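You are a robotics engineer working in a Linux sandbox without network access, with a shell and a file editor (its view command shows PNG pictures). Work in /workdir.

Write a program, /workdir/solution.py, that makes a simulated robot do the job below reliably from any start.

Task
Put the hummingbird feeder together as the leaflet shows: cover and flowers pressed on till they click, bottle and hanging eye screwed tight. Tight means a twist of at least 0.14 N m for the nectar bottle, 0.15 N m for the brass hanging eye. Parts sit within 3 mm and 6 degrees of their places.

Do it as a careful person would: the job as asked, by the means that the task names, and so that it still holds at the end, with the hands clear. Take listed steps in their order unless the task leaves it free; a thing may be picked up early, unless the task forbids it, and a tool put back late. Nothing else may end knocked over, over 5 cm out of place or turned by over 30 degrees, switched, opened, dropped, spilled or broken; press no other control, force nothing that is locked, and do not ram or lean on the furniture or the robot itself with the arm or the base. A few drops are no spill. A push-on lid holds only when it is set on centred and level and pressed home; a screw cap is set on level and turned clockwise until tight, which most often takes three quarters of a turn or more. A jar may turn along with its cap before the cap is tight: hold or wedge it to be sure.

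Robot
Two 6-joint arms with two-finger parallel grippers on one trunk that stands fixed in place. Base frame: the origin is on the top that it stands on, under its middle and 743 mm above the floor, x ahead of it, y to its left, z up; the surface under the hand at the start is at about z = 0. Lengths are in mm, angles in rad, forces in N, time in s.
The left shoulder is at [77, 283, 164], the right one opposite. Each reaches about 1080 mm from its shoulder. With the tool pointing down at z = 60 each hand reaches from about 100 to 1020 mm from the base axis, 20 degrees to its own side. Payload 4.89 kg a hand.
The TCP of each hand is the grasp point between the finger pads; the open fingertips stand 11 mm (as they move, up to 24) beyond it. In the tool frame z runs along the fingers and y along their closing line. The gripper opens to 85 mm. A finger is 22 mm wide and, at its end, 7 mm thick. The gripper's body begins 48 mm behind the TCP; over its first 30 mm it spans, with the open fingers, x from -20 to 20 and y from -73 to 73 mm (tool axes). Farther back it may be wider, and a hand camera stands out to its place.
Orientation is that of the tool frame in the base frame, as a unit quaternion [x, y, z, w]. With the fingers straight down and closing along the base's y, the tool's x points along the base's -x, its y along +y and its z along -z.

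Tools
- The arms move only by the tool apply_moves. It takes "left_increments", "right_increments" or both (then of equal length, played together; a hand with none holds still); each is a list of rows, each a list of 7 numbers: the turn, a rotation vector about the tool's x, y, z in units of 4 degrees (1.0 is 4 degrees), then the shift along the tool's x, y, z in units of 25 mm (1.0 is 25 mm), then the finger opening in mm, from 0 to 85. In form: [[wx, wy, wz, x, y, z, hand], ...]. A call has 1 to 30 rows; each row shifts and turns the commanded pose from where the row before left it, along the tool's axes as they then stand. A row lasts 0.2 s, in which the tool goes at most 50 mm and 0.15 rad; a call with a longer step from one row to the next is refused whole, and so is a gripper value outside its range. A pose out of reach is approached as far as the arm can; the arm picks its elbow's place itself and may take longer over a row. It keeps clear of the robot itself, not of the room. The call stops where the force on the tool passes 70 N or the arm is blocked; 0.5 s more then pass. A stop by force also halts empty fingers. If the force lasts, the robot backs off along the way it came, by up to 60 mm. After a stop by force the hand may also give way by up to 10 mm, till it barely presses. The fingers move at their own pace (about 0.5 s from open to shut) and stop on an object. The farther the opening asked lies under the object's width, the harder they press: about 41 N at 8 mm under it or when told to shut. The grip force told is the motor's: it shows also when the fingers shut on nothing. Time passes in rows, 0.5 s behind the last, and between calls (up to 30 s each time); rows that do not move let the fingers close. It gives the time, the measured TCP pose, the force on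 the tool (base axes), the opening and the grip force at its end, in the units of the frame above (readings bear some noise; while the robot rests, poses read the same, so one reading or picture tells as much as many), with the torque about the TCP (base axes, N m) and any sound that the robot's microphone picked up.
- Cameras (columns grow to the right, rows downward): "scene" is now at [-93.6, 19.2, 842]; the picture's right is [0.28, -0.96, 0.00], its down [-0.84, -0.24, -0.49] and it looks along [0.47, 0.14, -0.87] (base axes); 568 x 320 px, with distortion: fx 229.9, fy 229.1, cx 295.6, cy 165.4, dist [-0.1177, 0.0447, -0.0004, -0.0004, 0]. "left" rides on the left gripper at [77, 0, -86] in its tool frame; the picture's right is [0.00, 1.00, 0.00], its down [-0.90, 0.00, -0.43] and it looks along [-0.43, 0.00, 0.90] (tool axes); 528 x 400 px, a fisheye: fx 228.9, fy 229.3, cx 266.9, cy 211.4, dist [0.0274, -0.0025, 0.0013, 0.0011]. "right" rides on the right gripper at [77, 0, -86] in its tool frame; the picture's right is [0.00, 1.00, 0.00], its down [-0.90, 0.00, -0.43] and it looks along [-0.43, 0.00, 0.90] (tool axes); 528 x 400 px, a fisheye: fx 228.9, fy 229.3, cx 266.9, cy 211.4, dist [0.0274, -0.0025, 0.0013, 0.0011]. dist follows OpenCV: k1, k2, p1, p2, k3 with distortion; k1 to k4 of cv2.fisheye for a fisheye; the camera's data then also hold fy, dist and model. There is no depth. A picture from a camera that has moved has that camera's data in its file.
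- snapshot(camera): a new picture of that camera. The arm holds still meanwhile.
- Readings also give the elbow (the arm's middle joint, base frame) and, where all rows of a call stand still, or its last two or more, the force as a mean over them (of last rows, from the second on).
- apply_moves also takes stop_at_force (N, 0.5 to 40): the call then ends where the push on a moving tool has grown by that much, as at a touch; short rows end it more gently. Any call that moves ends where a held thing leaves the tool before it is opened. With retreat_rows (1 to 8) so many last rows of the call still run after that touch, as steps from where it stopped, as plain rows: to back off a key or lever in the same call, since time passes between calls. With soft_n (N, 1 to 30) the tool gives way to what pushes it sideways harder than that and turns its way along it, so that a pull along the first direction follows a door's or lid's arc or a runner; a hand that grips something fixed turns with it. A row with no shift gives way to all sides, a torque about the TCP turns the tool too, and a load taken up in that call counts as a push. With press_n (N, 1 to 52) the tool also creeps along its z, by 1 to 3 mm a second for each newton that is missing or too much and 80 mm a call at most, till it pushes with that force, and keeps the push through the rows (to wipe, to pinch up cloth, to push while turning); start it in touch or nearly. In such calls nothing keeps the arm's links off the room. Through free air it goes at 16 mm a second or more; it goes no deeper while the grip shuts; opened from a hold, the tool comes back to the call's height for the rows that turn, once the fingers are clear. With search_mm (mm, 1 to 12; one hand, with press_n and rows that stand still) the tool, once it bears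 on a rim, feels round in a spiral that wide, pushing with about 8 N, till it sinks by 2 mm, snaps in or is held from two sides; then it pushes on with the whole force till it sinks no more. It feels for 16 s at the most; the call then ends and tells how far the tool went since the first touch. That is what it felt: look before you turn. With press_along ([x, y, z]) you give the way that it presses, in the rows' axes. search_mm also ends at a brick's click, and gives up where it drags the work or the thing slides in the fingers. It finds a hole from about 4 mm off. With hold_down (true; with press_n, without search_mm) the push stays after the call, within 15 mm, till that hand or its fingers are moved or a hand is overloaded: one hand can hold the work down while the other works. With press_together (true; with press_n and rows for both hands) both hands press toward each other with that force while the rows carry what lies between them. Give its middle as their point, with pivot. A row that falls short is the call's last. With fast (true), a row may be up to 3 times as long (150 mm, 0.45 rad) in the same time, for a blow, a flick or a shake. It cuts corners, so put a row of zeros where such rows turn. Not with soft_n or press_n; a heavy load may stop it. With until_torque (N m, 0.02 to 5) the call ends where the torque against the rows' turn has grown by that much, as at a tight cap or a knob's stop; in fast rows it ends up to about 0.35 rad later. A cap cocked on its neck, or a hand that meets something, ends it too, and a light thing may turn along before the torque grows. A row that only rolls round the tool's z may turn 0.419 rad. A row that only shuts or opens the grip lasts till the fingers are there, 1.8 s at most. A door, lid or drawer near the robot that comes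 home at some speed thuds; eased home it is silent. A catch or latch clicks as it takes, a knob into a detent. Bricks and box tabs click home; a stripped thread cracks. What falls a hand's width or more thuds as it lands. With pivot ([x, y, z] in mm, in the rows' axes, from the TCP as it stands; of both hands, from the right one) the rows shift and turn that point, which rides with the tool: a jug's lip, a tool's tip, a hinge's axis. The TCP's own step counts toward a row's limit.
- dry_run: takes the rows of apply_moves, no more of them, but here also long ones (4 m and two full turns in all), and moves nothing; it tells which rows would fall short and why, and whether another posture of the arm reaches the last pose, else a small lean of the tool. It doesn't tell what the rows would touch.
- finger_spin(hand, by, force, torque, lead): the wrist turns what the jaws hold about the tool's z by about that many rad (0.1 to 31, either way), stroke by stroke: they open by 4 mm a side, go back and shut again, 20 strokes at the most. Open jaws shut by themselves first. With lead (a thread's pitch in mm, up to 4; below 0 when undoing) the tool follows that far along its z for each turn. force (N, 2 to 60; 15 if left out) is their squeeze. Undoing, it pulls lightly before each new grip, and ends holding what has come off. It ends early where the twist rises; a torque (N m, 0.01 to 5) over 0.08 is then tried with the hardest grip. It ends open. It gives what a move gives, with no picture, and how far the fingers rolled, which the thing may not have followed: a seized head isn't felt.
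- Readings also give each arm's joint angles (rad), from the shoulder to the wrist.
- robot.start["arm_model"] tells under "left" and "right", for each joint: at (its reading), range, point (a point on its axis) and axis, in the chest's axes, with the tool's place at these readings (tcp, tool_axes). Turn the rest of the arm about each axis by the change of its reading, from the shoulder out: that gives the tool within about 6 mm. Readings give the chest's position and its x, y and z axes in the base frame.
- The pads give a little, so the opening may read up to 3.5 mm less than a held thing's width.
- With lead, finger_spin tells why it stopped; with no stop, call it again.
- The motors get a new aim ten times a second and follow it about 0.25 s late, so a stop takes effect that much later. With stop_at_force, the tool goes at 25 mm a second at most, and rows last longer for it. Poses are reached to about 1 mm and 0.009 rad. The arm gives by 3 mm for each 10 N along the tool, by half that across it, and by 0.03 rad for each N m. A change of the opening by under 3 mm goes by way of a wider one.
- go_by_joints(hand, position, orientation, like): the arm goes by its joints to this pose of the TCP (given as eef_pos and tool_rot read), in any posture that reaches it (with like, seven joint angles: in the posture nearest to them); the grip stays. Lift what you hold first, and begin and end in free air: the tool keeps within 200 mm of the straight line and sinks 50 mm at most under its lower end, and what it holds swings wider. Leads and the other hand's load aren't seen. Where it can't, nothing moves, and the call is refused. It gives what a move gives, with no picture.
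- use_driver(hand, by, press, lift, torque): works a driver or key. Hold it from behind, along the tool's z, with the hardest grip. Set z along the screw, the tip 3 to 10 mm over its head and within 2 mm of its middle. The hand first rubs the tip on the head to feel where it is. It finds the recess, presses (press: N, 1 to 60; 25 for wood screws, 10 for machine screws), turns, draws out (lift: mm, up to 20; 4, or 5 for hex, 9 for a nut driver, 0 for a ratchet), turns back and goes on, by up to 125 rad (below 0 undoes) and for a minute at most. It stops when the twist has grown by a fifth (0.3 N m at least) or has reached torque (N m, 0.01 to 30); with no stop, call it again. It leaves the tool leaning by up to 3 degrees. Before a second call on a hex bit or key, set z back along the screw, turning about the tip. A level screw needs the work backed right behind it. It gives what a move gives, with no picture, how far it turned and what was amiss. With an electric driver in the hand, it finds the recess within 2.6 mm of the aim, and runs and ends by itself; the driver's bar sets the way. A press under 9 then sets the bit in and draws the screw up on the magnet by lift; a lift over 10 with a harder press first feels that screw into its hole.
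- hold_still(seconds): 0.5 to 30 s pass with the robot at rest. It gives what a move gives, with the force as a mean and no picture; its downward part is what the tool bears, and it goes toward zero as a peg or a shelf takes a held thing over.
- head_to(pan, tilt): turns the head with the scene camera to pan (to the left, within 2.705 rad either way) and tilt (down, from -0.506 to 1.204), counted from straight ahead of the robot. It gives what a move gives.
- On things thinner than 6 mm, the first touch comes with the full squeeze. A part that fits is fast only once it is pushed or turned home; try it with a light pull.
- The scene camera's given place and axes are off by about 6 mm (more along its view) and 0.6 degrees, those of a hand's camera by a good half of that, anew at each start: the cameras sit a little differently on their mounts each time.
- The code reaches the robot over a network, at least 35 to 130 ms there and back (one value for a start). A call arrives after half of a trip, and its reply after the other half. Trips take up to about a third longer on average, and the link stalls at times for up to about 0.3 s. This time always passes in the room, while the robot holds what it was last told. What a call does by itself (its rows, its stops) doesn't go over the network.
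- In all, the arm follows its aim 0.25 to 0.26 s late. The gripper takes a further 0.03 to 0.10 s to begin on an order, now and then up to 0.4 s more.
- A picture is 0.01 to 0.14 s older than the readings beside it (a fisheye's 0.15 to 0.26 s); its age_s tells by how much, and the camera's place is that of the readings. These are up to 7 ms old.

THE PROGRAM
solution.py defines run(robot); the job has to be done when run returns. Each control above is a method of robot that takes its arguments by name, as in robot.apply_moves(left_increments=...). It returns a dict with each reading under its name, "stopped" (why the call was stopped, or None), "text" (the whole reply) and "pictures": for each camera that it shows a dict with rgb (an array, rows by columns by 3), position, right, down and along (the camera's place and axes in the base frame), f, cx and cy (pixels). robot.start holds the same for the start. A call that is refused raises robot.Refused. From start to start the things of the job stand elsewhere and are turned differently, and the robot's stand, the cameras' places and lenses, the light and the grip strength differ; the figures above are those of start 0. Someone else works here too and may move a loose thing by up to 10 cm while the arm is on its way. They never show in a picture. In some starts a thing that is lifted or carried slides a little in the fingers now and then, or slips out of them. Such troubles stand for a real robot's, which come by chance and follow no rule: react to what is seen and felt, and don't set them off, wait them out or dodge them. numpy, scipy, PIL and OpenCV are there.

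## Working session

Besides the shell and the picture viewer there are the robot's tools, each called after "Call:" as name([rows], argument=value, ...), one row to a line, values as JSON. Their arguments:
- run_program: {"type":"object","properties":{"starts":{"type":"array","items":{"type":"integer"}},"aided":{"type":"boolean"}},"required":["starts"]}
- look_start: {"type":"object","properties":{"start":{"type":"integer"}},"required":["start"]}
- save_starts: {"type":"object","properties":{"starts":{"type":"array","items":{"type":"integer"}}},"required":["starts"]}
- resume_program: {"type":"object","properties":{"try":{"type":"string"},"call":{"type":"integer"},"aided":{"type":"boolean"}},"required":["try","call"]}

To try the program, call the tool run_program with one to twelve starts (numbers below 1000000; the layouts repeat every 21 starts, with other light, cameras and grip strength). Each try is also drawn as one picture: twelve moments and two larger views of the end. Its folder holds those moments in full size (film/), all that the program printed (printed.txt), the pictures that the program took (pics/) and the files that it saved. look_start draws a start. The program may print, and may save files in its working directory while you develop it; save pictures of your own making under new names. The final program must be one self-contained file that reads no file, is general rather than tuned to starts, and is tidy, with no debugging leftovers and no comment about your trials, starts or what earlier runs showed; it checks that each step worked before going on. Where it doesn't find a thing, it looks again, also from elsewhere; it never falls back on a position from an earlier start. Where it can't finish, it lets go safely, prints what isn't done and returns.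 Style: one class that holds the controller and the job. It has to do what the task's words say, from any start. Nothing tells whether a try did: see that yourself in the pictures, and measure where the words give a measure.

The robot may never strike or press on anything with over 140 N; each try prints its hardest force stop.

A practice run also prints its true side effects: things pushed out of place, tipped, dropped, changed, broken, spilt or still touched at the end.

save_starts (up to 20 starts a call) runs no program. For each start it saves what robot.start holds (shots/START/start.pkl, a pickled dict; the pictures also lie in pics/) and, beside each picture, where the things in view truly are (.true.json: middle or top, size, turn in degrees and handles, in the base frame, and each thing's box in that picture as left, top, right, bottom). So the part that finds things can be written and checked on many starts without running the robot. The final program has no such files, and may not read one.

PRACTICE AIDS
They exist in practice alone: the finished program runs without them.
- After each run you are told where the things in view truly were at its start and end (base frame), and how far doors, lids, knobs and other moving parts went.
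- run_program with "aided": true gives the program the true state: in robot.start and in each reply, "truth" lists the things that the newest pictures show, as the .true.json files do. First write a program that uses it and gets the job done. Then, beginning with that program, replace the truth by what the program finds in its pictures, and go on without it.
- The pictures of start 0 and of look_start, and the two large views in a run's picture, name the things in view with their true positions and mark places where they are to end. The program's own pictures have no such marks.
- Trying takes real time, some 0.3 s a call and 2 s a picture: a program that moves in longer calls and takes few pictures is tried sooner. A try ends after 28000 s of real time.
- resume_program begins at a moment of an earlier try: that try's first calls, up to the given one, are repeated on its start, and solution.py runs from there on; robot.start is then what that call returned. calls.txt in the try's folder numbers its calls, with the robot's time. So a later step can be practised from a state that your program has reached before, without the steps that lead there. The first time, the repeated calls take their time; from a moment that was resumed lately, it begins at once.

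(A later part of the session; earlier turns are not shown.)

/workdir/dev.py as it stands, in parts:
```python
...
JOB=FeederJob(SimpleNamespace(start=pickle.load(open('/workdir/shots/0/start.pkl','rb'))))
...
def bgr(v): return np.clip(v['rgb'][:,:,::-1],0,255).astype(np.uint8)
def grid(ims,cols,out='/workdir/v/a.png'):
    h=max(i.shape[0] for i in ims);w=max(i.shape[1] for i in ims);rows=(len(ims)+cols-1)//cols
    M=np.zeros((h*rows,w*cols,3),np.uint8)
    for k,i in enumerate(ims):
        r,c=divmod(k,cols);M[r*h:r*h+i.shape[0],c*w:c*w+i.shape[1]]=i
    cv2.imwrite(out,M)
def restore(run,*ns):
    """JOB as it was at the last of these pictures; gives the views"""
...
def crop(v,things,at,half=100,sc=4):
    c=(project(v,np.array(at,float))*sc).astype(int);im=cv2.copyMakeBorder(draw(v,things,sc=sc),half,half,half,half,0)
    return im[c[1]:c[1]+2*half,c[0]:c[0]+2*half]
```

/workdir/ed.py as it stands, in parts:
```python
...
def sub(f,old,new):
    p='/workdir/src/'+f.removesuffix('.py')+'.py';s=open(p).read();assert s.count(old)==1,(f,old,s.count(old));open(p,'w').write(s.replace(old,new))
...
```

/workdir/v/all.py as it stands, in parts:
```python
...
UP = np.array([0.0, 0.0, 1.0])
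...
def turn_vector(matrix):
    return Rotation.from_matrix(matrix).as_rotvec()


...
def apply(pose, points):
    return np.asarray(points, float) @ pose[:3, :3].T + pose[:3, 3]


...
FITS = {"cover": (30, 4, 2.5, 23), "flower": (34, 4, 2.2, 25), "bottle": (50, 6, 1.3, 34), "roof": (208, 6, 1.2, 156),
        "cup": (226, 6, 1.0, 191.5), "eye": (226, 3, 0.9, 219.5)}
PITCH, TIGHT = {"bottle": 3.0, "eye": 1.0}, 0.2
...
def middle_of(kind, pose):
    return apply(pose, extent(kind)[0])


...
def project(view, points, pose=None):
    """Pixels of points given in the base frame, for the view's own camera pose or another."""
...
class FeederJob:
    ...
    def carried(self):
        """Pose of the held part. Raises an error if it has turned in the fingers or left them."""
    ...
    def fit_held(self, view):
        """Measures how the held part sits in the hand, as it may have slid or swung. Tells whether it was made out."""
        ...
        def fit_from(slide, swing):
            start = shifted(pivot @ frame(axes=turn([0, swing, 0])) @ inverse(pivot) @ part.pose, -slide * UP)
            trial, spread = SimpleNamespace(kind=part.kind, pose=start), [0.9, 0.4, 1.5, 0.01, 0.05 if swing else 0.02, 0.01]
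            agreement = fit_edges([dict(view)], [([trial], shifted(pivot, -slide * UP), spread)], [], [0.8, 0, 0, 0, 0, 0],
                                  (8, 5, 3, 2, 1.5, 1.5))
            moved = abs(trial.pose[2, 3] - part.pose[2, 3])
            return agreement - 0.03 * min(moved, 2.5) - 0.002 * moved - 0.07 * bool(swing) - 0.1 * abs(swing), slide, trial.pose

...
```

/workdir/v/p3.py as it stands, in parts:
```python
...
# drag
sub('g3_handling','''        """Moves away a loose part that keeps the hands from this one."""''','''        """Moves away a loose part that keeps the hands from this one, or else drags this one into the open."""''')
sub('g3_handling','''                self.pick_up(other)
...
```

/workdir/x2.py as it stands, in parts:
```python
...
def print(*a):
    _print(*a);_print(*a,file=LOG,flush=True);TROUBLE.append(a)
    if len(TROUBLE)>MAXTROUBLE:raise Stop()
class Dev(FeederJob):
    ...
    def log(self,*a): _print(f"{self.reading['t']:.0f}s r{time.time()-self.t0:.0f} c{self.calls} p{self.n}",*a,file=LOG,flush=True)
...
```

```bash
cd /workdir && for s in 63 71 79; do echo == $s; awk '/GRIP bottle/{c++} c==1' runs/040_start$s/log.txt | head -16 | cut -c1-150; done; echo == 100; awk '/GRIP eye/{c++} c==1' runs/040_start100/log.txt | head -32 | cut -c1-150; echo == 83;  awk '/GRIP bottle/{c++} c==1' runs/040_start83/log.txt | head -20 | cut -c1-150
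```

```text
== 63
359s r612 c159 p40 GRIP bottle right w5.7 lean0 roll0.0 (0.0 0.0 8.3)
368s r625 c162 p41  held bottle shift (0.3 0.1 -0.3) deg (0.0 -0.8 0.0) err(-0.1 0.2 -0.2) t0
368s r625 c162 p41  feeder True (297.1 100.5) moved1.0 err(-0.9 -0.5 -0.6) t0 dyaw0
370s r628 c163 p41 FEEL bottle (297.1 100.5 34.0)
376s r634 c165 p41   low f2.5 (296.6 100.5 42.1)  (0.8 0.1 -1.8)
382s r645 c166 p41   tw 5.29 roll-1.42 T-0.04 (298.2 100.7 38.9) (1.2 0.8 2.7) 
385s r649 c167 p41   tw 1.33 roll-2.76 T-0.02 (296.1 100.1 38.2) (1.7 -0.6 1.0) 
387s r652 c168 p41 HEARD ['pop']
392s r659 c171 p42  feeder True (295.3 99.4) moved2.1 err(-0.7 -0.6 -0.6) t0 dyaw-0
396s r664 c174 p42   wb w23.5 roll2.74 (295.8 99.8 37.8) (-0.5 -0.1 0.9) T0.00
404s r674 c178 p43  feeder True (295.7 99.6) moved0.5 err(-0.3 -0.4 -0.6) t0 dyaw-1 rod(295.7 99.6)
404s r675 c178 p43 INSPECT bottle True 3.5 err(-0.3 -0.4 -0.5) t0 [('dish', 167.0), ('cover', -103.0)]
Trying again: the nectar bottle is not home yet
409s r682 c180 p44  feeder True (296.1 99.8) moved0.4 err(0.1 -0.2 -0.6) t0 dyaw-0 rod(296.1 99.8)
422s r696 c184 p44 HEARD ['snap']
425s r700 c186 p44 NOTE poke right 4 False
== 71
388s r634 c164 p40 GRIP bottle right w5.7 lean0 roll0.1 (-0.4 0.0 8.4)
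397s r648 c167 p41  held bottle shift (0.6 0.0 0.2) deg (-0.0 -0.4 0.0) err(0.3 -0.3 -0.1) t0
397s r648 c167 p41  feeder True (316.9 43.1) moved1.2 err(-1.1 1.1 -0.6) t0 dyaw1
400s r651 c168 p41 FEEL bottle (316.9 43.1 34.0)
406s r659 c170 p41   low f2.5 (317.3 42.9 41.1)  (-0.3 0.4 -2.2)
412s r671 c171 p41   tw 5.45 roll-1.29 T0.01 (316.4 43.7 38.2) (-0.5 0.4 0.9) 
415s r677 c172 p41   tw 1.46 roll-2.75 T0.00 (318.1 43.1 37.5) (-0.4 0.3 0.0) 
417s r680 c173 p41 HEARD ['pop']
422s r686 c176 p42  feeder True (317.8 42.8) moved0.9 err(-0.2 -0.2 -0.6) t0 dyaw0
428s r692 c181 p42   wb w23.4 roll2.74 (317.7 41.6 38.1) (0.6 1.1 -0.5) T-0.04
437s r703 c185 p43  feeder True (318.5 42.7) moved0.7 err(0.5 0.7 -0.6) t0 dyaw0 rod(318.5 42.7)
437s r703 c185 p43 INSPECT bottle True 3.3 err(0.5 0.7 -0.7) t0 [('dish', -89.0), ('cover', -179.0)]
Trying again: the nectar bottle is not home yet
440s r708 c187 p44  feeder True (318.8 42.7) moved0.3 err(0.8 0.7 -0.6) t0 dyaw0 rod(318.8 42.7)
457s r723 c193 p44 HEARD ['snap']
460s r727 c195 p44 NOTE poke right 4 False
== 79
426s r722 c201 p44 GRIP bottle right w5.6 lean0 roll0.0 (-0.3 0.0 8.5)
434s r736 c204 p45  held bottle shift (0.9 -0.0 -0.2) deg (0.1 -0.4 0.0) err(0.4 -0.1 0.7) t0
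434s r737 c204 p45  feeder True (271.6 155.1) moved1.2 err(-0.4 1.1 -0.6) t0 dyaw-0
437s r740 c205 p45 FEEL bottle (271.6 155.1 34.0)
445s r751 c209 p45   low f2.5 (273.0 156.0 41.7)  (1.0 0.6 -1.4)
451s r766 c210 p45   tw 5.24 roll-1.53 T-0.03 (272.3 156.5 38.6) (0.5 -0.2 2.8) 
454s r771 c211 p45   tw 1.22 roll-2.75 T-0.03 (271.7 155.2 38.1) (-0.1 0.5 0.1) 
456s r774 c212 p45 HEARD ['pop']
460s r781 c215 p46  feeder True (271.3 154.4) moved0.8 err(-0.7 0.4 -0.6) t0 dyaw1
467s r787 c220 p46   wb w23.9 roll2.74 (272.7 153.1 37.6) (-0.2 1.2 -0.1) T0.00
475s r798 c224 p47  feeder True (272.5 154.1) moved1.2 err(0.5 0.1 -0.6) t0 dyaw0 rod(272.5 154.1)
475s r798 c224 p47 INSPECT bottle True 3.9 err(0.5 0.1 -0.1) t0 [('dish', 80.0), ('cover', -100.0)]
Trying again: the nectar bottle is not home yet
479s r805 c226 p48  feeder True (272.2 154.5) moved0.4 err(0.2 0.5 -0.6) t0 dyaw1 rod(272.2 154.5)
492s r819 c232 p48 HEARD ['snap']
495s r823 c234 p48 NOTE poke right 4 False
== 100
636s r1012 c280 p62 GRIP eye right w5.8 lean0 roll-0.6 (0.5 0.0 13.1)
647s r1034 c284 p63  held eye shift (0.3 -0.0 0.7) deg (0.0 0.1 0.0) err(-1.0 -0.2 -0.7) t4 dyaw-0
647s r1035 c284 p63  feeder True (270.7 159.8) moved0.4 err(-0.3 1.8 -0.6) t0 dyaw1 rod(270.5 159.5)
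650s r1038 c285 p63 FEEL eye (270.5 159.5 219.5)
656s r1049 c289 p63   low f2.5 (274.0 159.3 225.3) stop (0.2 -0.5 0.2)
662s r1061 c294 p63   low f2.5 (271.0 158.0 223.7) stop (-0.1 -0.6 1.0)
668s r1073 c299 p63   low f2.5 (270.9 158.3 223.8) stop (-1.1 -0.9 -0.5)
672s r1080 c302 p63   low f2.5 (270.5 159.8 225.7) stop (-0.2 -0.7 0.2)
678s r1092 c307 p63   low f2.5 (270.5 158.5 223.8) stop (2.2 -0.8 -0.3)
682s r1099 c310 p63   low f2.5 (269.4 159.6 226.0) stop (0.1 -0.5 0.1)
686s r1106 c313 p63   low f2.5 (271.4 159.8 225.5) stop (0.8 -0.3 0.9)
692s r1116 c318 p63   low f2.5 (270.6 160.9 225.7) stop (-0.8 -0.7 -0.1)
696s r1125 c322 p63   low f2.5 (269.5 158.6 226.0) stop (-0.4 0.0 0.1)
702s r1136 c327 p63 HEARD ['pop']
702s r1136 c327 p63   low f2.5 (270.9 159.2 225.0) stop (0.3 0.2 0.0)
708s r1146 c332 p63   low f2.5 (270.1 159.9 225.9) stop (-0.2 0.4 0.8)
715s r1157 c337 p63   low f2.5 (272.1 159.5 224.4) stop (0.3 -0.2 -0.2)
719s r1165 c340 p63   low f2.5 (269.0 160.8 225.5) stop (-0.4 -0.2 0.5)
722s r1174 c343 p64  held eye shift (-0.2 0.0 -0.0) deg (-0.1 -0.3 0.0) err(-1.0 -1.2 -0.4) t5 dyaw-0
722s r1174 c343 p64  feeder True (271.3 159.6) moved0.6 err(0.3 1.6 -0.6) t0 dyaw1 rod(271.2 159.2)
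725s r1178 c344 p64 FEEL eye (271.2 159.2 219.5)
731s r1188 c348 p64   low f2.5 (275.6 158.4 225.6) stop (-1.0 -0.2 -0.1)
737s r1200 c353 p64   low f2.5 (271.3 159.1 223.5) stop (-0.8 0.2 0.4)
746s r1213 c357 p65  feeder True (272.3 160.4) moved1.3 err(1.3 1.4 -0.6) t0 dyaw-1 rod(271.9 160.0)
746s r1213 c357 p65 INSPECT eye True 2.6 err(0.1 1.0 -1.5) t0 dyaw-2 [('dish', 73.0), ('cover', -102.0)]
Trying again: the hanging eye is not home yet
750s r1219 c359 p66  feeder True (272.0 159.4) moved1.1 err(1.0 0.4 -0.6) t0 dyaw-1 rod(271.3 159.8)
765s r1235 c363 p66 HEARD ['snap']
768s r1239 c365 p66 NOTE poke right 4 False
776s r1249 c369 p67  feeder True (271.8 158.9) moved0.5 err(0.8 0.9 -0.6) t0 dyaw-1 rod(271.3 159.3)
== 83
337s r582 c145 p37 GRIP bottle right w5.4 lean0 roll-0.1 (0.7 0.0 8.5)
346s r595 c148 p38  held bottle shift (1.4 0.1 24.5) deg (0.2 -0.5 0.0) err(-0.0 0.6 1.4) t0
346s r595 c148 p38  feeder True (317.7 149.2) moved0.3 err(-0.3 0.2 -0.6) t0 dyaw0
348s r598 c149 p38 FEEL bottle (317.7 149.2 34.0)
354s r604 c151 p38   low f2.5 (318.3 148.6 42.1) stop (0.7 -0.2 -3.3)
361s r618 c152 p38   tw 5.30 roll-1.42 T0.03 (317.5 149.7 40.1) (-0.5 -1.1 0.7) 
363s r625 c153 p38   tw 1.33 roll-2.75 T0.02 (317.0 148.4 39.5) (-1.8 -1.1 1.3) 
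370s r634 c157 p39  feeder True (316.7 147.4) moved2.0 err(-0.3 0.4 -0.6) t0 dyaw-0
375s r638 c159 p39   wb w23.8 roll2.74 (317.7 148.0 39.3) (0.3 -0.8 -0.4) T0.01
384s r657 c160 p39   tw 5.49 roll-1.28 T0.00 (316.1 147.3 37.4) (-0.2 0.1 2.9) 
386s r663 c161 p39   tw 1.47 roll-2.75 T0.01 (316.4 147.7 36.8) (-0.6 -0.4 0.3) 
393s r673 c165 p40  feeder True (316.2 147.4) moved0.5 err(-0.8 0.4 -0.6) t0 dyaw-0
397s r677 c167 p40   wb w23.1 roll2.74 (315.8 147.1 36.3) (-0.3 0.4 -0.1) T-0.01
400s r684 c168 p40   tw 5.49 roll0.93 T-0.09 (316.7 147.5 35.1) (-0.3 -0.2 -0.4) stop
401s r686 c169 p40   tw 0.06 roll0.88 T0.16 (316.8 147.6 35.0) (-0.6 -0.9 4.8)
402s r687 c170 p40   tw 0.06 roll0.82 T0.19 (316.8 147.6 35.0) (-0.7 0.5 2.5)
403s r689 c171 p40   tw 0.06 roll0.76 T0.20 (316.9 147.6 35.0) (0.4 -0.9 2.8)
404s r690 c172 p40   tw 0.06 roll0.70 T0.24 (316.9 147.6 35.0) (0.3 -1.0 2.2)
411s r699 c176 p41  feeder True (317.3 147.1) moved1.1 err(0.3 0.1 -0.6) t0 dyaw0 rod(317.3 147.1)
411s r699 c176 p41 INSPECT bottle True 0.1 err(0.3 0.1 0.1) t0 [('dish', -122.0), ('cover', 59.0)]
```

```bash
cd /workdir; python3 - <<'P'
import glob,re
for d in sorted(glob.glob('runs/03[4-9]*')+glob.glob('runs/040*')):
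    try:L=open(d+'/log.txt').read().split('\n')
    except: continue
    on=False;n=0;out=[];last=''
    for i,l in enumerate(L):
        if 'FEEL bottle' in l:on=True
        if 'INSPECT bottle' in l:break
        if on:
            if ' tw ' in l:last=l
            if "'pop'" in l:out.append('POP')
            if ' wb ' in l:
                out.append('wb'+' '.join(re.findall(r'T[-\d.]+|\([^)]*\)',last)[::2])+' |')
    print(d[5:],*out)
P
```

```text
034_start49 wbT-0.01 (-0.4 0.1 -0.9) | wbT0.01 (-2.1 0.9 3.0) |
034_start58 POP wbT-0.05 (0.3 -0.5 0.1) | wbT0.06 (-1.0 -0.1 3.7) |
034_start60 wbT0.00 (1.3 0.0 -0.8) | wbT0.03 (-0.9 -1.0 2.9) |
034_start68 wbT0.01 (-0.1 -1.2 0.8) | wbT-0.02 (-2.4 -0.7 2.1) |
035_start24 wbT-0.05 (0.4 0.4 0.4) | wbT-0.05 (-0.8 1.3 2.6) |
035_start28 wbT-0.04 (-0.4 1.0 -0.2) | wbT0.00 (0.8 -0.8 3.6) | wbT-0.01 (-1.1 0.1 -0.1) | wbT0.03 (-0.3 1.4 3.3) |
035_start39 wbT0.00 (1.1 0.1 0.5) | wbT0.03 (2.9 0.0 2.7) |
035_start47 wbT0.03 (-0.3 -0.2 3.1) | wbT0.04 (-0.4 -1.8 1.0) |
036_start43
036_start44 wbT0.00 (1.7 -0.5 1.4) | wbT0.02 (-1.4 0.0 2.9) |
036_start49 wbT0.01 (-0.2 -0.1 1.0) | wbT-0.03 (0.7 2.0 2.6) |
036_start52 wbT-0.01 (0.0 0.6 0.3) | wbT0.03 (-0.7 0.8 2.9) |
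036_start53 wbT-0.01 (1.8 0.9 -0.9) | wbT0.04 (-1.0 -1.4 2.7) |
036_start55 wbT-0.03 (-2.9 0.3 1.3) | wbT0.05 (0.8 -1.2 3.3) |
036_start58 wbT-0.03 (0.6 0.3 0.2) | wbT-0.03 (-0.8 2.1 2.4) |
036_start60 wbT0.01 (1.2 0.1 0.5) | wbT0.00 (0.4 -0.2 3.9) |
037_start43 wbT-0.02 (-1.8 -0.3 0.4) | wbT-0.01 (-2.8 0.9 2.7) |
037_start44 wbT0.01 (1.2 -0.8 1.2) | wbT-0.03 (-1.4 -0.7 0.4) |
037_start52 wbT0.01 (-1.0 -1.6 0.4) | wbT0.00 (0.4 0.1 0.6) |
037_start55 wbT0.01 (-0.9 -1.2 -0.2) | wbT0.05 (0.5 -1.5 3.2) |
037_start56 wbT0.01 (0.2 0.0 -0.2) | wbT0.04 (-0.1 0.2 3.9) |
037_start60 wbT0.01 (-0.5 -0.4 -0.7) | wbT0.06 (-1.2 1.7 2.1) |
037_start61 wbT-0.01 (0.0 -0.4 2.5) | wbT0.06 (-1.0 -0.7 3.6) |
037_start67 wbT0.00 (-1.2 -1.0 0.1) | wbT0.00 (0.6 0.0 -0.5) |
037_start70 wbT0.02 (0.5 0.6 0.9) | wbT0.01 (-0.3 1.4 1.9) |
037_start72 wbT-0.01 (-1.0 -0.5 2.4) | wbT0.03 (-0.8 2.1 2.0) |
038_start63 wbT0.01 (3.2 0.0 -0.7) | wbT0.04 (-0.1 0.3 0.5) |
038_start66 wbT-0.03 (1.2 -0.7 1.0) | wbT0.03 (-0.7 -1.0 3.0) |
038_start69 wbT0.01 (0.4 0.2 3.6) | wbT0.01 (0.7 -1.8 0.6) |
038_start71 POP wbT-0.05 (-0.1 0.0 1.0) |
038_start74 POP wbT-0.02 (-1.1 -0.3 0.4) |
038_start75 wbT0.03 (0.0 -0.2 -0.5) | wbT-0.03 (-0.5 0.0 0.4) |
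038_start78 wbT-0.02 (1.3 0.1 -0.6) | wbT0.02 (-2.6 1.5 1.7) |
038_start79 POP wbT-0.03 (-0.1 -1.4 -0.4) |
038_start80 wbT0.00 (0.2 -0.6 -0.1) | wbT-0.03 (-2.2 0.7 0.7) |
038_start83 wbT-0.01 (-1.0 0.6 -0.2) | wbT0.02 (0.9 -0.2 2.5) |
038_start85 wbT0.00 (-0.6 -1.1 1.0) | wbT-0.03 (-0.7 -0.3 1.4) |
038_start89 wbT0.04 (0.7 0.2 -0.8) | POP wbT0.02 (-0.9 -0.2 2.8) |
040_start100 wbT-0.03 (-1.9 0.6 1.3) | wbT0.02 (0.4 -0.1 1.0) |
040_start102 wbT-0.01 (-0.1 0.2 0.1) | wbT0.01 (-0.5 0.3 3.1) |
040_start106 wbT-0.01 (1.0 -0.2 0.1) | wbT0.05 (0.2 1.9 1.8) |
040_start111 wbT0.01 (-0.5 -1.6 0.0) | wbT0.02 (-1.0 0.7 0.4) |
040_start63 POP wbT-0.02 (1.7 -0.6 1.0) |
040_start71 POP wbT0.00 (-0.4 0.3 0.0) |
040_start74 wbT-0.05 (-1.6 0.7 0.1) | wbT0.07 (-0.8 0.3 3.6) |
040_start79 POP wbT-0.03 (-0.1 0.5 0.1) |
040_start80 wbT0.02 (1.0 -0.2 0.1) | wbT-0.02 (-0.1 0.1 0.5) |
040_start83 wbT0.02 (-1.8 -1.1 1.3) | wbT0.01 (-0.6 -0.4 0.3) |
040_start85 wbT0.01 (0.2 -3.6 0.9) | wbT0.00 (1.6 2.4 2.9) |
040_start89 wbT-0.01 (0.5 -0.1 0.1) | wbT0.07 (0.4 0.8 -0.4) |
```

```bash
cd /workdir && python3 - <<'P'
import glob,re
for d in sorted(glob.glob('runs/03[4-9]*')+glob.glob('runs/040*')):
    try:L=open(d+'/log.txt').read().split('\n')
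    except: continue
    out=[];on=False
    for i,l in enumerate(L):
        if 'held bottle' in l:out=[l.split('shift')[1]]
        if 'FEEL bottle' in l:on=True;seat=l.split('bottle')[1];out.append(seat)
        if on and ' low ' in l:low=re.findall(r'\([^)]*\)',l)[0]
        if 'INSPECT bottle' in l or (on and ' wb ' in l):out.append(low);break
        if on and "'pop'" in l:out.append('POP')
    print(d[5:],*out)
P
```

```text
034_start49  (0.9 -0.1 0.0) deg (0.2 -0.7 0.0) err(-0.2 0.1 0.4) t0  (303.6 136.5 34.0) (301.2 136.5 41.3)
034_start58  (0.6 0.5 -0.3) deg (-0.5 -0.3 0.0) err(0.2 -1.0 0.7) t0  (274.5 152.7 34.0) POP (274.7 152.8 41.3)
034_start60  (-0.5 -0.1 -0.0) deg (0.1 -0.6 0.0) err(-0.5 0.4 0.4) t0  (238.1 27.4 34.0) (239.0 27.1 40.6)
034_start68  (0.9 0.1 0.5) deg (-0.1 0.8 0.0) err(0.6 -0.4 0.2) t0  (269.2 156.6 34.0) (268.7 155.5 40.4)
035_start24  (1.0 -0.1 -0.0) deg (0.2 -0.6 0.0) err(-0.2 -0.3 0.2) t0  (411.2 -13.9 34.0) (410.9 -14.0 41.6)
035_start28  (1.4 -0.0 0.2) deg (-0.0 -0.5 -0.0) err(0.5 -0.0 -0.4) t0  (305.1 136.4 34.0) (304.9 137.8 42.4)
035_start39  (0.6 -0.2 -0.3) deg (0.2 -0.7 -0.0) err(-0.1 0.7 0.7) t0  (238.7 29.2 34.0) (238.8 29.0 41.8)
035_start47  (1.4 0.1 2.1) deg (0.1 0.0 0.0) err(0.7 0.1 0.6) t0  (267.4 158.8 34.0) (266.3 157.6 41.2)
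036_start43
036_start44  (1.2 0.3 -0.2) deg (-0.4 -0.3 0.0) err(1.0 -0.8 -0.2) t0  (357.3 155.9 34.0) (357.2 156.4 41.3)
036_start49  (0.4 -0.1 -0.2) deg (0.1 -0.7 -0.0) err(0.2 0.0 -0.1) t0  (302.9 135.7 34.0) (302.7 135.2 41.7)
036_start52  (1.4 0.0 -0.0) deg (-0.0 -0.6 0.0) err(0.0 0.2 0.1) t1  (335.9 183.5 34.0) (336.5 183.7 40.5)
036_start53  (-0.6 0.1 -0.2) deg (-0.2 -0.1 -0.0) err(-0.3 -0.7 -0.3) t0  (278.9 91.9 34.0) (278.7 92.2 42.5)
036_start55  (1.2 -0.0 0.3) deg (0.0 -0.2 0.0) err(-0.6 0.4 0.0) t0  (331.1 151.2 34.0) (332.0 150.3 40.9)
036_start58  (0.1 0.4 -0.7) deg (-0.5 -0.1 0.0) err(0.4 -0.1 0.6) t0  (269.2 153.8 34.0) (269.4 154.1 41.1)
036_start60  (0.6 0.1 -0.3) deg (0.2 -0.2 0.0) err(-0.2 0.6 0.3) t0  (238.4 28.0 34.0) (239.3 28.5 41.9)
037_start43  (0.4 -0.4 -0.4) deg (0.2 -0.6 -0.0) err(-0.6 0.2 0.4) t0  (214.8 141.6 34.0) (214.6 141.9 41.7)
037_start44  (1.1 0.4 -0.5) deg (-0.4 -0.4 0.0) err(0.6 -0.7 -0.0) t0  (358.5 153.0 34.0) (358.4 153.5 41.6)
037_start52  (1.7 0.2 -0.2) deg (-0.0 -0.7 0.0) err(0.1 -0.0 -0.5) t0  (335.7 184.0 34.0) (335.2 184.1 40.6)
037_start55  (1.4 -0.2 1.0) deg (0.0 -0.5 -0.0) err(0.0 0.8 -0.8) t0  (329.4 152.4 34.0) (330.1 153.4 40.3)
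037_start56  (1.0 0.1 0.2) deg (-0.1 -0.3 -0.0) err(0.4 -0.3 -0.3) t0  (253.9 121.6 34.0) (254.3 122.3 41.6)
037_start60  (0.8 -0.1 0.4) deg (0.0 -0.4 -0.0) err(-0.1 -0.4 -0.2) t0  (239.5 29.7 34.0) (239.5 28.8 40.8)
037_start61  (0.4 -0.1 -0.3) deg (-0.0 -0.4 -0.0) err(0.1 -0.4 -0.4) t0  (317.2 169.7 34.0) (316.2 169.0 41.9)
037_start67  (1.5 0.4 0.5) deg (-0.1 -0.6 0.0) err(0.6 -0.2 -0.8) t0  (238.4 35.1 34.0) (238.7 34.6 41.3)
037_start70  (-0.1 0.2 -0.0) deg (-0.2 -0.9 -0.0) err(-0.4 -0.6 0.1) t0  (304.9 135.5 34.0) (305.2 135.0 41.8)
037_start72  (0.5 0.2 -0.3) deg (0.0 -0.7 0.0) err(0.2 0.1 0.1) t0  (324.2 148.2 34.0) (325.2 148.0 40.9)
038_start63  (0.6 0.1 -0.5) deg (-0.0 -1.0 0.0) err(-0.5 -0.3 0.5) t0  (298.9 99.4 34.0) (299.3 99.0 41.1)
038_start66  (2.0 0.0 -0.2) deg (0.1 -0.2 0.0) err(0.2 -0.2 0.4) t0  (328.7 33.2 34.0) (328.5 33.2 41.2)
038_start69  (0.8 0.1 -0.3) deg (-0.1 0.6 0.0) err(0.7 0.1 0.4) t0  (362.4 109.2 34.0) (362.7 109.8 40.8)
038_start71  (0.3 -0.0 0.4) deg (-0.1 0.3 0.0) err(-0.1 -0.4 -0.7) t0  (317.2 40.6 34.0) POP (316.9 39.6 40.8)
038_start74  (1.1 0.0 0.0) deg (0.0 -0.7 -0.0) err(-0.5 0.5 -0.0) t0  (282.3 90.7 34.0) POP (283.8 90.4 41.5)
038_start75  (1.1 0.0 -0.0) deg (0.0 -0.0 0.0) err(0.4 0.5 0.1) t0  (222.9 140.1 34.0) (222.1 140.7 40.4)
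038_start78  (0.6 0.1 -0.1) deg (0.0 -0.7 -0.0) err(0.2 0.1 -0.3) t0  (259.5 30.8 34.0) (258.8 29.9 40.4)
038_start79  (1.1 -0.1 -0.5) deg (0.1 -0.5 -0.0) err(0.2 0.6 0.1) t0  (271.2 154.4 34.0) POP (271.9 155.6 42.5)
038_start80  (0.2 0.0 -0.1) deg (0.1 -0.7 0.0) err(-0.2 0.1 -0.0) t0  (299.6 158.0 34.0) (299.4 158.4 41.2)
038_start83  (0.8 -0.1 0.4) deg (0.1 -0.6 -0.0) err(0.0 -0.4 -0.2) t0  (317.1 149.8 34.0) (316.7 149.0 42.1)
038_start85  (1.2 0.1 0.8) deg (0.1 -0.5 0.0) err(0.1 0.2 0.1) t0  (217.5 138.1 34.0) (217.9 137.4 41.6)
038_start89  (-0.7 -0.0 0.3) deg (-0.0 0.1 -0.0) err(0.4 -0.5 -0.3) t0  (269.2 157.6 34.0) (268.3 157.9 40.2)
040_start100  (1.3 -0.1 0.6) deg (0.1 0.2 -0.0) err(0.6 0.8 -0.7) t0  (272.1 156.3 34.0) (272.3 155.5 40.0)
040_start102  (0.4 0.1 0.0) deg (-0.0 -0.3 0.0) err(-0.4 0.1 -0.0) t0  (238.3 28.4 34.0) (239.0 27.6 41.0)
040_start106  (0.9 0.1 -0.1) deg (-0.0 -0.5 0.0) err(-0.3 -0.5 -0.0) t0  (217.7 138.3 34.0) (217.4 138.9 41.4)
040_start111  (0.7 0.1 0.0) deg (-0.1 -0.7 0.0) err(0.5 -0.5 -0.0) t0  (364.9 110.2 34.0) (366.0 109.1 40.6)
040_start63  (0.3 0.1 -0.3) deg (0.0 -0.8 0.0) err(-0.1 0.2 -0.2) t0  (297.1 100.5 34.0) POP (296.6 100.5 42.1)
040_start71  (0.6 0.0 0.2) deg (-0.0 -0.4 0.0) err(0.3 -0.3 -0.1) t0  (316.9 43.1 34.0) POP (317.3 42.9 41.1)
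040_start74  (1.2 0.1 0.4) deg (0.1 -0.1 0.0) err(-0.1 0.2 -0.1) t0  (281.8 89.4 34.0) (282.2 88.8 42.4)
040_start79  (0.9 -0.0 -0.2) deg (0.1 -0.4 0.0) err(0.4 -0.1 0.7) t0  (271.6 155.1 34.0) POP (273.0 156.0 41.7)
040_start80  (0.3 -0.1 -0.0) deg (0.1 -0.5 0.0) err(-0.9 -0.1 -0.5) t0  (302.9 155.5 34.0) (303.2 155.7 41.8)
040_start83  (1.4 0.1 24.5) deg (0.2 -0.5 0.0) err(-0.0 0.6 1.4) t0  (317.7 149.2 34.0) (318.3 148.6 42.1)
040_start85  (0.9 0.1 0.1) deg (0.0 -0.8 0.0) err(0.2 0.1 -0.4) t0  (216.4 140.7 34.0) (217.0 141.3 40.6)
040_start89  (0.6 0.0 0.6) deg (-0.0 0.1 -0.0) err(0.1 0.0 -0.4) t1  (267.6 155.4 34.0) (268.5 155.1 40.4)
```

```bash
cd /workdir && python3 - <<'P'
import glob,re,numpy as np
np.set_printoptions(precision=2,suppress=True,linewidth=200)
D={}
for d in sorted(glob.glob('runs/03[7-9]*')+glob.glob('runs/040*')):
    try:L=open(d+'/log.txt').read().split('\n')
    except: continue
    for i,l in enumerate(L):
        m=re.search(r'held (\w+) shift \((.*?)\) deg \((.*?)\) err\((.*?)\) t(\d+)',l)
        if m and 'FEEL' in ' '.join(L[i:i+3]):D.setdefault(m[1],[]).append([*map(float,(m[2]+' '+m[3]+' '+m[4]+' '+m[5]).split())])
for k,v in D.items():
    v=np.array(v);print(k,len(v),'med',np.median(v,0),'\n    sd',1.48*np.median(abs(v-np.median(v,0)),0),'tilts',np.bincount(v[:,-1].astype(int)))
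P
cat src/f_edges.py
```

```text
cover 34 med [ 0.2  0.   0.3  0.  -0.4  0.   0.1 -0.1 -0.6  0. ] 
    sd [0.3  0.15 0.3  0.15 0.15 0.15 0.3  0.3  0.44 0.  ] tilts [30  4]
flower 136 med [ 0.1   0.    0.    0.    0.    0.    0.2   0.4  -0.25  0.5 ] 
    sd [0.15 0.15 0.44 0.   0.   0.   0.44 0.44 0.52 0.74] tilts [68 63  5]
bottle 34 med [ 0.8   0.05  0.    0.   -0.5   0.    0.1   0.   -0.05  0.  ] 
    sd [0.52 0.07 0.44 0.15 0.3  0.   0.37 0.44 0.37 0.  ] tilts [33  1]
roof 34 med [-0.1   0.1   0.1   0.05  0.1   0.    0.2   0.1  -0.3   0.  ] 
    sd [0.44 0.15 0.3  0.22 0.15 0.   0.52 0.37 0.52 0.  ] tilts [31  3]
cup 34 med [ 0.    0.1   0.35  0.    0.4   0.    0.1   0.1  -0.35  0.  ] 
    sd [0.44 0.15 0.52 0.15 0.3  0.   0.44 0.3  0.67 0.  ] tilts [26  8]
eye 34 med [-0.05  0.    0.    0.    0.1   0.   -0.55 -0.3  -0.35  0.  ] 
    sd [0.22 0.15 0.37 0.15 0.3  0.   0.52 0.52 0.52 0.  ] tilts [29  1  1  1  1  1]


# ---------------------------------------------------------------- measuring things by their edges

def nearest_edges(view, pixels, normals, reach):
    """For each pixel, how far along its normal the likeliest edge lies, and how clear that edge is (0 to 1)."""
    offsets = np.arange(-reach - 1.5, reach + 1.6, 0.5)
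    tones = sample(view["tones"], pixels[:, None] + offsets[:, None] * normals[:, None])
    change, offsets = np.linalg.norm(tones[:, 4:] - tones[:, :-4], axis=-1), offsets[2:-2]
    before, here, after = change[:, :-2], change[:, 1:-1], change[:, 2:]
    merit = np.sqrt(here) * ((here >= before) & (here > after)) * np.exp(-(offsets[1:-1] / reach) ** 2)
    pick = np.arange(len(pixels)), merit.argmax(1)
    fraction = 0.25 * (after - before)[pick] / np.maximum((2 * here - before - after)[pick], 1e-6)
    return offsets[1:-1][pick[1]] + np.clip(fraction, -0.3, 0.3), np.clip(here[pick] / 0.12, 0, 1) ** 2 * (merit[pick] > 0)


def pixel_rates(view, points, normals, pivot):
    """How fast points move along their normals in the picture, for each shift along and turn about the pivot's axes."""
    axes = pivot[:3, :3].T
    moves = np.concatenate([np.broadcast_to(axes, (len(points), 3, 3)), np.cross(axes, (points - pivot[:3, 3])[:, None])], 1)
    return ((project(view, points[:, None] + 1e-4 * moves) - project(view, points)[:, None]) * normals[:, None]).sum(-1) * 1e4


def fit_edges(views, groups, scene, camera_spread=None, reaches=(5, 3, 2, 1.5)):
    """Moves groups of things until their edges lie on those in the views. Gives the share of edges that agrees.

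    A group is (things, pivot, spread): it moves as one, by shifts along and turns about the pivot's axes that are
    about as large as the six spreads. With camera_spread the views' one camera is corrected too.
    """
    spread = np.concatenate([group[2] for group in groups] + [camera_spread or np.zeros(6)]) + 1e-6
    moved, sights, agreement = np.zeros(len(spread)), [], 0.0
    for view, (number, (members, pivot, _)) in itertools.product(views, enumerate(groups)):
        for thing in members:
            points, tangents = edges_of(thing.kind, apply(inverse(thing.pose), view["pose"][:3, 3]))
            shows = in_sight(view, apply(thing.pose, points), [thing] + [other for other in scene if other is not thing])
            if shows.sum() > 4:
                sights.append((view, number, pivot, thing, points[shows], tangents[shows]))
    for reach in reaches if sights else ():
        rates, misses, weights = [], [], []
        for view, number, pivot, thing, local, tangents in sights:
            points = apply(thing.pose, local)
            pixels = project(view, points)
            normals = unit(project(view, apply(thing.pose, local + 0.1 * tangents)) - pixels)[:, ::-1] * [1, -1]
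            rate = np.zeros((len(points), len(spread)))
            rate[:, 6 * number:6 * number + 6] = pixel_rates(view, points, normals, pivot)
            rate[:, -6:] = -pixel_rates(view, points, normals, view["pose"])
            for series, value in zip((rates, misses, weights), (rate, *nearest_edges(view, pixels, normals, reach))):
                series.append(value)
        rates, misses, weights = np.vstack(rates) * spread, np.concatenate(misses), np.concatenate(weights)
        step = np.zeros(len(spread))
        for scale in np.array([0.7, 0.4, 0.3, 0.3]) * reach:
            trusted = rates.T * weights / (1 + ((misses - rates @ step) / scale) ** 2) ** 2
            step = np.linalg.solve(trusted @ rates + np.eye(len(spread)), trusted @ misses - moved)
        moved += step
        agreement = np.mean((weights > 0.1) & (abs(misses - rates @ step) < 0.8))
        steps = (step * spread).reshape(-1, 6)
        for (members, pivot, _), motion in zip(groups, steps):
            for thing in members:
                thing.pose = pivot @ nudge(motion) @ inverse(pivot) @ thing.pose
        for view in views:
            view["pose"] = view["pose"] @ nudge(steps[-1])
    return agreement


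def spin_into_place(views, things):
    """Turns things about the first one's axis until their spokes, holes and flowers lie on edges in the views."""
    centre, curves = frame(things[0].pose[:3, 3]), []
    for thing in things:
        shape = SHAPES[thing.kind]
        marks = [(points + side * radius * np.cross(tangents, UP), tangents)
                 for points, tangents, radius in shape.get("tubes", [])[1:] for side in (-1, 1)]
        marks += [circle(13.3, 20.5, 20), circle(2.4, 15.5, 12)] if thing.kind == "flower" else shape.get("lines", [])
        curves += [apply(inverse(centre) @ thing.pose, [points, points + 0.1 * tangents]) for points, tangents in marks]
    spins = np.arange(-120, 120) * np.pi / 120
    points, ahead = np.einsum("sij,cpj->cspi", turn(spins[:, None] * UP), np.concatenate(curves, 1)) + centre[:3, 3]
    clarity = np.zeros(len(spins))
    for view in views:
        pixels = project(view, points)
        normals = 1.2 * unit(project(view, ahead) - pixels)[..., ::-1] * [1, -1]
        change = np.linalg.norm(sample(view["tones"], pixels + normals) - sample(view["tones"], pixels - normals), axis=-1)
        clarity += (np.minimum(change, 0.2) * sample(view["free"], pixels + normals) * sample(view["free"], pixels - normals)).sum(1)
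    best = spins[np.argmax(clarity)]
    best = max(wrap(best + YAWS[::6]), key=lambda spin: np.interp(spin, spins, clarity) * (1 - 0.1 * abs(spin)))
    for thing in things:
        thing.pose = centre @ frame(axes=turn(UP * best)) @ inverse(centre) @ thing.pose
```

```bash
cd /workdir && cat dev.py ed.py; grep -h "held eye" runs/03[4-9]*/log.txt runs/040*/log.txt | grep -v " t0" ; grep -l "held eye.* t[1-9]" runs/03[4-9]*/log.txt runs/040*/log.txt; nproc
```

```text
import pickle,json,glob,os,sys,time
open('/workdir/v/all.py','w').write(''.join(open(f).read() for f in sorted(glob.glob('/workdir/src/*.py'))));exec(compile(open('/workdir/v/all.py').read(),'/workdir/v/all.py','exec'))
np.set_printoptions(precision=2,suppress=True,linewidth=170)
HEIGHT=dict(dish=30,cover=27,flower=21,bottle=192,roof=35,cup=28,eye=45,block=20,leaflet=265)
def truth_things(ts):
    out=[]
    for t in ts:
        k=t['name'].split()[-1]
        c=np.array(t['centre'],float)
        z=c[2]-HEIGHT[k]/2
        out.append(dict(kind=k,pose=frame([c[0],c[1],0 if abs(z)<.8 else z],turn(UP*np.radians(t['yaw']))),tilt=t['tilt'],centre=c))
    return out
JOB=FeederJob(SimpleNamespace(start=pickle.load(open('/workdir/shots/0/start.pkl','rb'))))
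def view_from(pic,last,hand,corr=np.eye(4)):
    JOB.reading=last;JOB.correction[hand]=corr;return JOB.view_of(hand,pic)
def draw(v,things,im=None,sc=1):
    im=cv2.resize(bgr(v),None,fx=sc,fy=sc,interpolation=cv2.INTER_CUBIC) if im is None else im
    for k,p in things:
        if k=='leaflet':P=wire(np.array([[-210,-96,0],[210,-96,0],[210,44,265],[-210,44,265],[-210,-96,0.]]),10)[0]
        elif k=='block':P=solids(k)[0][1]
        else:
            P=edges_of(k,apply(inverse(p),v['pose'][:3,3]))[0];P=P[~hidden(apply(p,P),v['pose'][:3,3],[SimpleNamespace(kind=k,pose=p)])]
        for q in (project(v,apply(p,P))+.5)*sc-.5:
            if abs(q).max()<1e4:cv2.circle(im,tuple(np.round(q).astype(int)),0 if sc<3 else 1,(255,255,0),-1)
    return im
def load(f,corr=np.eye(4)):
    d=pickle.load(open(f,'rb'));p=d['pic']
    hand=min(HANDS,key=lambda h:np.linalg.norm(np.subtract(d['last'][h+'_eef_pos'],p['position']))) if len(p['dist'])==4 else 'scene'
    v=view_from(p,d['last'],hand,corr);v['truth']=truth_things(d['truth'] or []);v['file']=f
    return v
def start_views(s):
    st=pickle.load(open(f'/workdir/shots/{s}/start.pkl','rb'));th={}
    for c in ['scene','left','right']:
        for t in json.load(open(f'/workdir/shots/{s}/pics/000_{c}.true.json'))['things']: th[(t['name'],tuple(t['centre']))]=t
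    return [view_from(st['pictures'][c],st,c) for c in ['scene','left','right']],truth_things(th.values())
def bgr(v): return np.clip(v['rgb'][:,:,::-1],0,255).astype(np.uint8)
def grid(ims,cols,out='/workdir/v/a.png'):
    h=max(i.shape[0] for i in ims);w=max(i.shape[1] for i in ims);rows=(len(ims)+cols-1)//cols
    M=np.zeros((h*rows,w*cols,3),np.uint8)
    for k,i in enumerate(ims):
        r,c=divmod(k,cols);M[r*h:r*h+i.shape[0],c*w:c*w+i.shape[1]]=i
    cv2.imwrite(out,M)
def restore(run,*ns):
    """JOB as it was at the last of these pictures; gives the views"""
    d0=glob.glob(f'/workdir/runs/{run}*')[0] if not os.path.isdir(run) else run;V=[]
    for n in ns:
        d=pickle.load(open(f'{d0}/{n:03d}.pkl','rb'));JOB.things=[];JOB.feeder=[];JOB.held=None
        for k,p,f,h in d['things']:
            JOB.add(k,p);t=JOB.things[-1]
            if f:JOB.feeder.append(t)
            if h:JOB.held=t;t.in_hand=d['in_hand'];t.hand=d['hand'];t.width=d['last'][d['hand']+'_opening'];t.grip=GRIPS[k][0][0]*UP
        JOB.feeder.sort(key=lambda t:(('dish',)+ORDER).index(t.kind))
        v=view_from(d['pic'],d['last'],d['hand'],d['corr']);v['truth']=truth_things(d['truth']);V.append(v)
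    return V
def nearest(kind,xy): return min(JOB.of_kind(kind),key=lambda t:np.linalg.norm(t.pose[:2,3]-xy))
def crop(v,things,at,half=100,sc=4):
    c=(project(v,np.array(at,float))*sc).astype(int);im=cv2.copyMakeBorder(draw(v,things,sc=sc),half,half,half,half,0)
    return im[c[1]:c[1]+2*half,c[0]:c[0]+2*half]
import re
def sub(f,old,new):
    p='/workdir/src/'+f.removesuffix('.py')+'.py';s=open(p).read();assert s.count(old)==1,(f,old,s.count(old));open(p,'w').write(s.replace(old,new))
def fn(f,name,new):
    """replace a function or method by name"""
    p='/workdir/src/'+f.removesuffix('.py')+'.py';s=open(p).read();m=re.search(r'^( *)def '+name+r'\(',s,re.M);ind=m.group(1)
    e=re.search(r'^ {0,%d}(?=[^\s])'%len(ind),s[m.end():].split('\n',1)[1],re.M)
    off=m.end()+len(s[m.end():].split('\n',1)[0])+1
    end=off+e.start() if e else len(s)
    body=s[m.start():end];tail=body[len(body.rstrip('\n')):]
    open(p,'w').write(s[:m.start()]+(new.strip('\n')+tail if new else '')+s[end:])
592s r842 c283 p54  held eye shift (-0.1 -0.1 0.1) deg (-0.0 -0.1 -0.1) err(-1.9 -1.3 -1.1) t3 dyaw0
589s r829 c279 p54  held eye shift (0.1 0.2 0.2) deg (0.1 -0.0 0.1) err(-1.2 -0.3 0.0) t2 dyaw0
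647s r1034 c284 p63  held eye shift (0.3 -0.0 0.7) deg (0.0 0.1 0.0) err(-1.0 -0.2 -0.7) t4 dyaw-0
722s r1174 c343 p64  held eye shift (-0.2 0.0 -0.0) deg (-0.1 -0.3 0.0) err(-1.0 -1.2 -0.4) t5 dyaw-0
607s r1026 c254 p55  held eye shift (-0.2 0.0 -0.4) deg (-0.2 0.0 0.0) err(-0.1 -0.2 -0.5) t1 dyaw-0
runs/037_start60/log.txt
runs/038_start78/log.txt
runs/040_start100/log.txt
runs/040_start80/log.txt
2
```

```bash
cd /workdir && cat > t39.py <<'P'
from dev import *
ims=[]
for run,n in (('040_start100',63),('037_start60',54),('038_start78',54),('040_start83',56)):
    v,=restore(run,n);p=JOB.held
    print(run,p.kind,[ (t['centre'],t['tilt']) for t in v['truth'] if t['kind']=='eye'],middle_of('eye',JOB.carried()))
    im=cv2.resize(bgr(v),None,fx=5,fy=5,interpolation=cv2.INTER_CUBIC)
    c=(project(v,apply(p.pose,18*UP))*5).astype(int)
    ims+= [im[c[1]-180:c[1]+180,c[0]-180:c[0]+180],crop(v,[('eye',p.pose)],apply(p.pose,18*UP),180,5)]
grid(ims,4)
P
python3 t39.py
```

```text
040_start100 eye [(array([226., 129., 270.]), 4)] [224.76 128.61 269.94]
037_start60 eye [(array([191.,   4., 271.]), 3)] [189.28   2.62 269.94]
038_start78 eye [(array([206.,   9., 270.]), 2)] [204.64   8.84 270.25]
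040_start83 eye [(array([270., 120., 271.]), 0)] [269.34 119.53 270.45]
```

View /workdir/v/a.png

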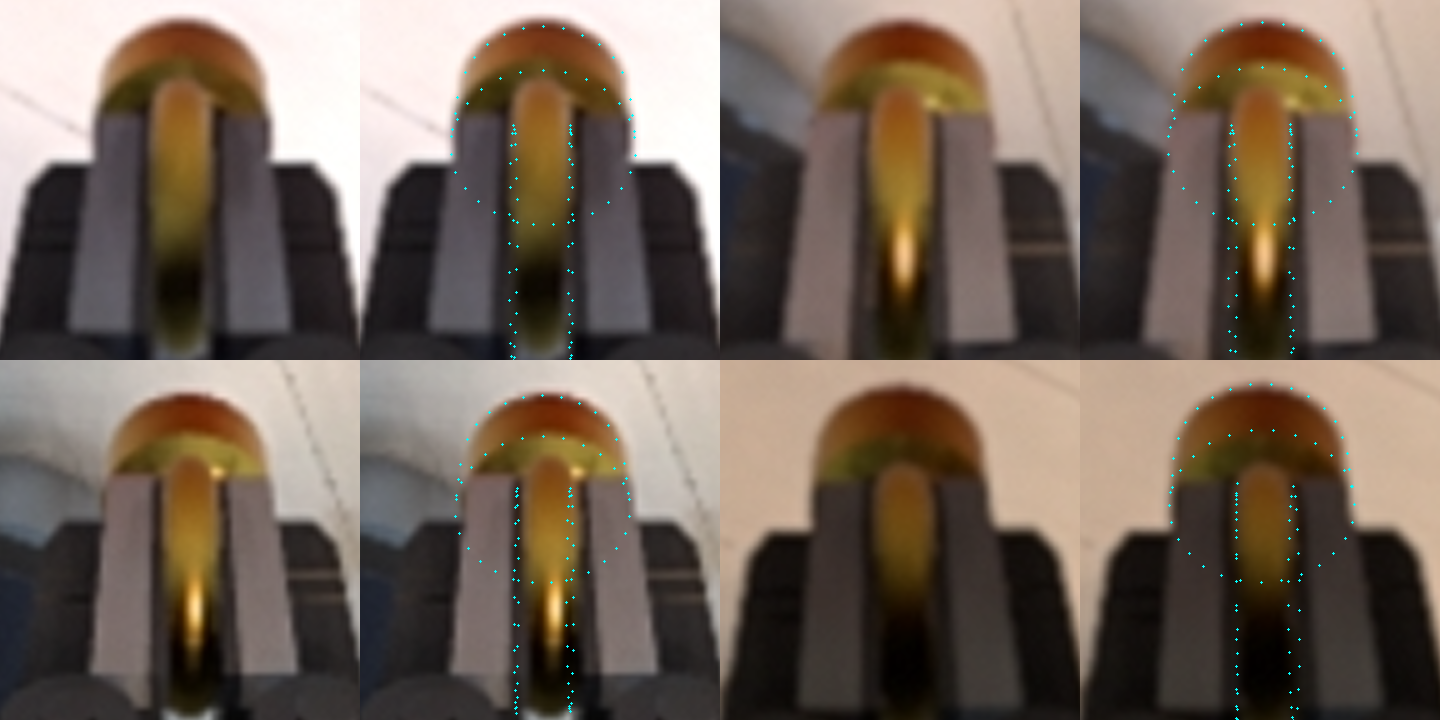

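```bash
cd /workdir && python3 - <<'P'
import glob,re
for d in sorted(glob.glob('runs/03[5-9]*')+glob.glob('runs/040*')):
    try:L=open(d+'/log.txt').read().split('\n')
    except: continue
    out=[];on=False
    for i,l in enumerate(L):
        if 'FEEL eye' in l:on=True;s=[float(x) for x in re.findall(r'\((.*?)\)',l)[0].split()];out.append('|')
        if on and ' low ' in l:
            p=[float(x) for x in re.findall(r'\((.*?)\)',l)[0].split()];out.append(f'{p[2]-220:.1f}'+('' if 'stop' in l else 'n'))
        if on and (' tw ' in l or 'INSPECT' in l):break
    if out:print(d[5:8]+d[14:],*out,end=' ;  ')
P
```

```text
03644 | 6.3 3.5 ;  03649 | 6.7 6.5 6.5 3.5 ;  03652 | 6.2 3.0 ;  03653 | 6.1 3.2 ;  03655 | 6.4 3.5 ;  03658 | 6.1 3.0 ;  03660 | 6.0 6.3 3.0 ;  03743 | 6.4 3.3 ;  03744 | 6.6 3.4 ;  03752 | 6.1 3.2 ;  03755 | 5.8 2.8 ;  03756 | 4.0 3.5 1.2 ;  03760 | 5.8 3.3 ;  03761 | 6.4 6.3 3.3 ;  03767 | 5.9 3.1 ;  03770 | 5.9 2.7 ;  03772 | 6.6 6.2 6.2 6.8 6.8 3.7 ;  03863 | 6.8 6.6 3.9 ;  03866 | 5.8 3.0 ;  03869 | 5.5 5.5 2.4 ;  03871 | 6.2 3.4 ;  03874 | 7.2 7.0 4.1 ;  03875 | 6.0 5.4 2.9 ;  03878 | 5.9 3.4 ;  03879 | 6.1 3.1 ;  03880 | 6.2 3.5 ;  03885 | 6.1 3.2 ;  03889 | 6.8 3.5 ;  040100 | 5.3 3.7 3.8 5.7 3.8 6.0 5.5 5.7 6.0 5.0 5.9 4.4 5.5 | 5.6 3.5 ;  040102 | 5.7 2.7 ;  040106 | 6.4 6.3 6.1 3.1 ;  040111 | 6.1 2.8 ;  04063 | 6.7 3.8 ;  04071 | 6.3 3.0 ;  04074 | 6.9 4.1 ;  04079 | 6.2 5.2 3.5 ;  04080 | 6.8 3.9 ;  04083 | 6.5 3.3 ;  04085 | 5.5 2.9 ;  04089 | 6.4 5.8 3.5 ;  
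```

```bash
cd /workdir && python3 - <<'P'
exec(open('ed.py').read())
sub('b_parts','"eye": (226, 3, 0.9, 219.5)','"eye": (226, 2.4, 0.9, 219.5)')
sub('g3_handling','[0.9, 0.4, 1.5, 0.01, 0.05 if swing else 0.02, 0.01]','[0.9, 0.4, 1.5, 0.001, 0.05 if swing else 0.001, 0.01]')
P
cat > t40.py <<'P'
from dev import *
D={}
for d in sorted(glob.glob('runs/040*')+glob.glob('runs/038*'))[:20]:
    L=open(d+'/log.txt').read().split('\n')
    for i,l in enumerate(L):
        m=re.search(r' p(\d+)  held (\w+) shift',l)
        if m and m[2] in('bottle','cup','roof','cover') and 'FEEL' in ' '.join(L[i:i+3]):
            v,=restore(d,int(m[1]));p=JOB.held;b=p.in_hand;ok=JOB.fit_held(v)
            t=[t for t in v['truth'] if t['kind']==p.kind]
            if not t:continue
            e=v['tool'][:3,:3].T@(middle_of(p.kind,p.pose)-t[0]['centre'])
            D.setdefault(p.kind,[]).append([ok,*(apply(p.in_hand,p.grip)-apply(b,p.grip)),*np.degrees(turn_vector(p.in_hand[:3,:3]@b[:3,:3].T))[:2],*e])
for k,v in D.items():
    v=np.array(v);print(k,len(v),'mean',v.mean(0),'\n   sd',v.std(0),'maxtilt',abs(v[:,5]).max())
P
export OMP_NUM_THREADS=1; time python3 t40.py
```

```text
cover 20 mean [ 1.    0.14  0.04  0.38 -0.   -0.08 -0.03 -0.    0.52] 
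   sd [0.   0.28 0.07 0.63 0.01 0.22 0.37 0.27 0.41] maxtilt 0.8436658741764087
bottle 20 mean [ 1.    0.74  0.03  0.01 -0.   -0.24  0.18  0.04 -0.02] 
   sd [0.   0.53 0.06 0.35 0.   0.38 0.35 0.33 0.37] maxtilt 1.0645012450862275
roof 20 mean [ 1.    0.08  0.08  0.76  0.    0.   -0.17  0.12  0.34] 
   sd [0.   0.82 0.12 2.24 0.01 0.   0.44 0.36 0.36] maxtilt 0.009088747109705485
cup 20 mean [ 1.   -0.21  0.05  0.37  0.    0.14 -0.4   0.12  0.62] 
   sd [0.   0.63 0.08 1.11 0.   0.58 0.45 0.37 0.54] maxtilt 2.6795988174833134
real	0m44.936s
user	0m44.686s
sys	0m0.296s
```

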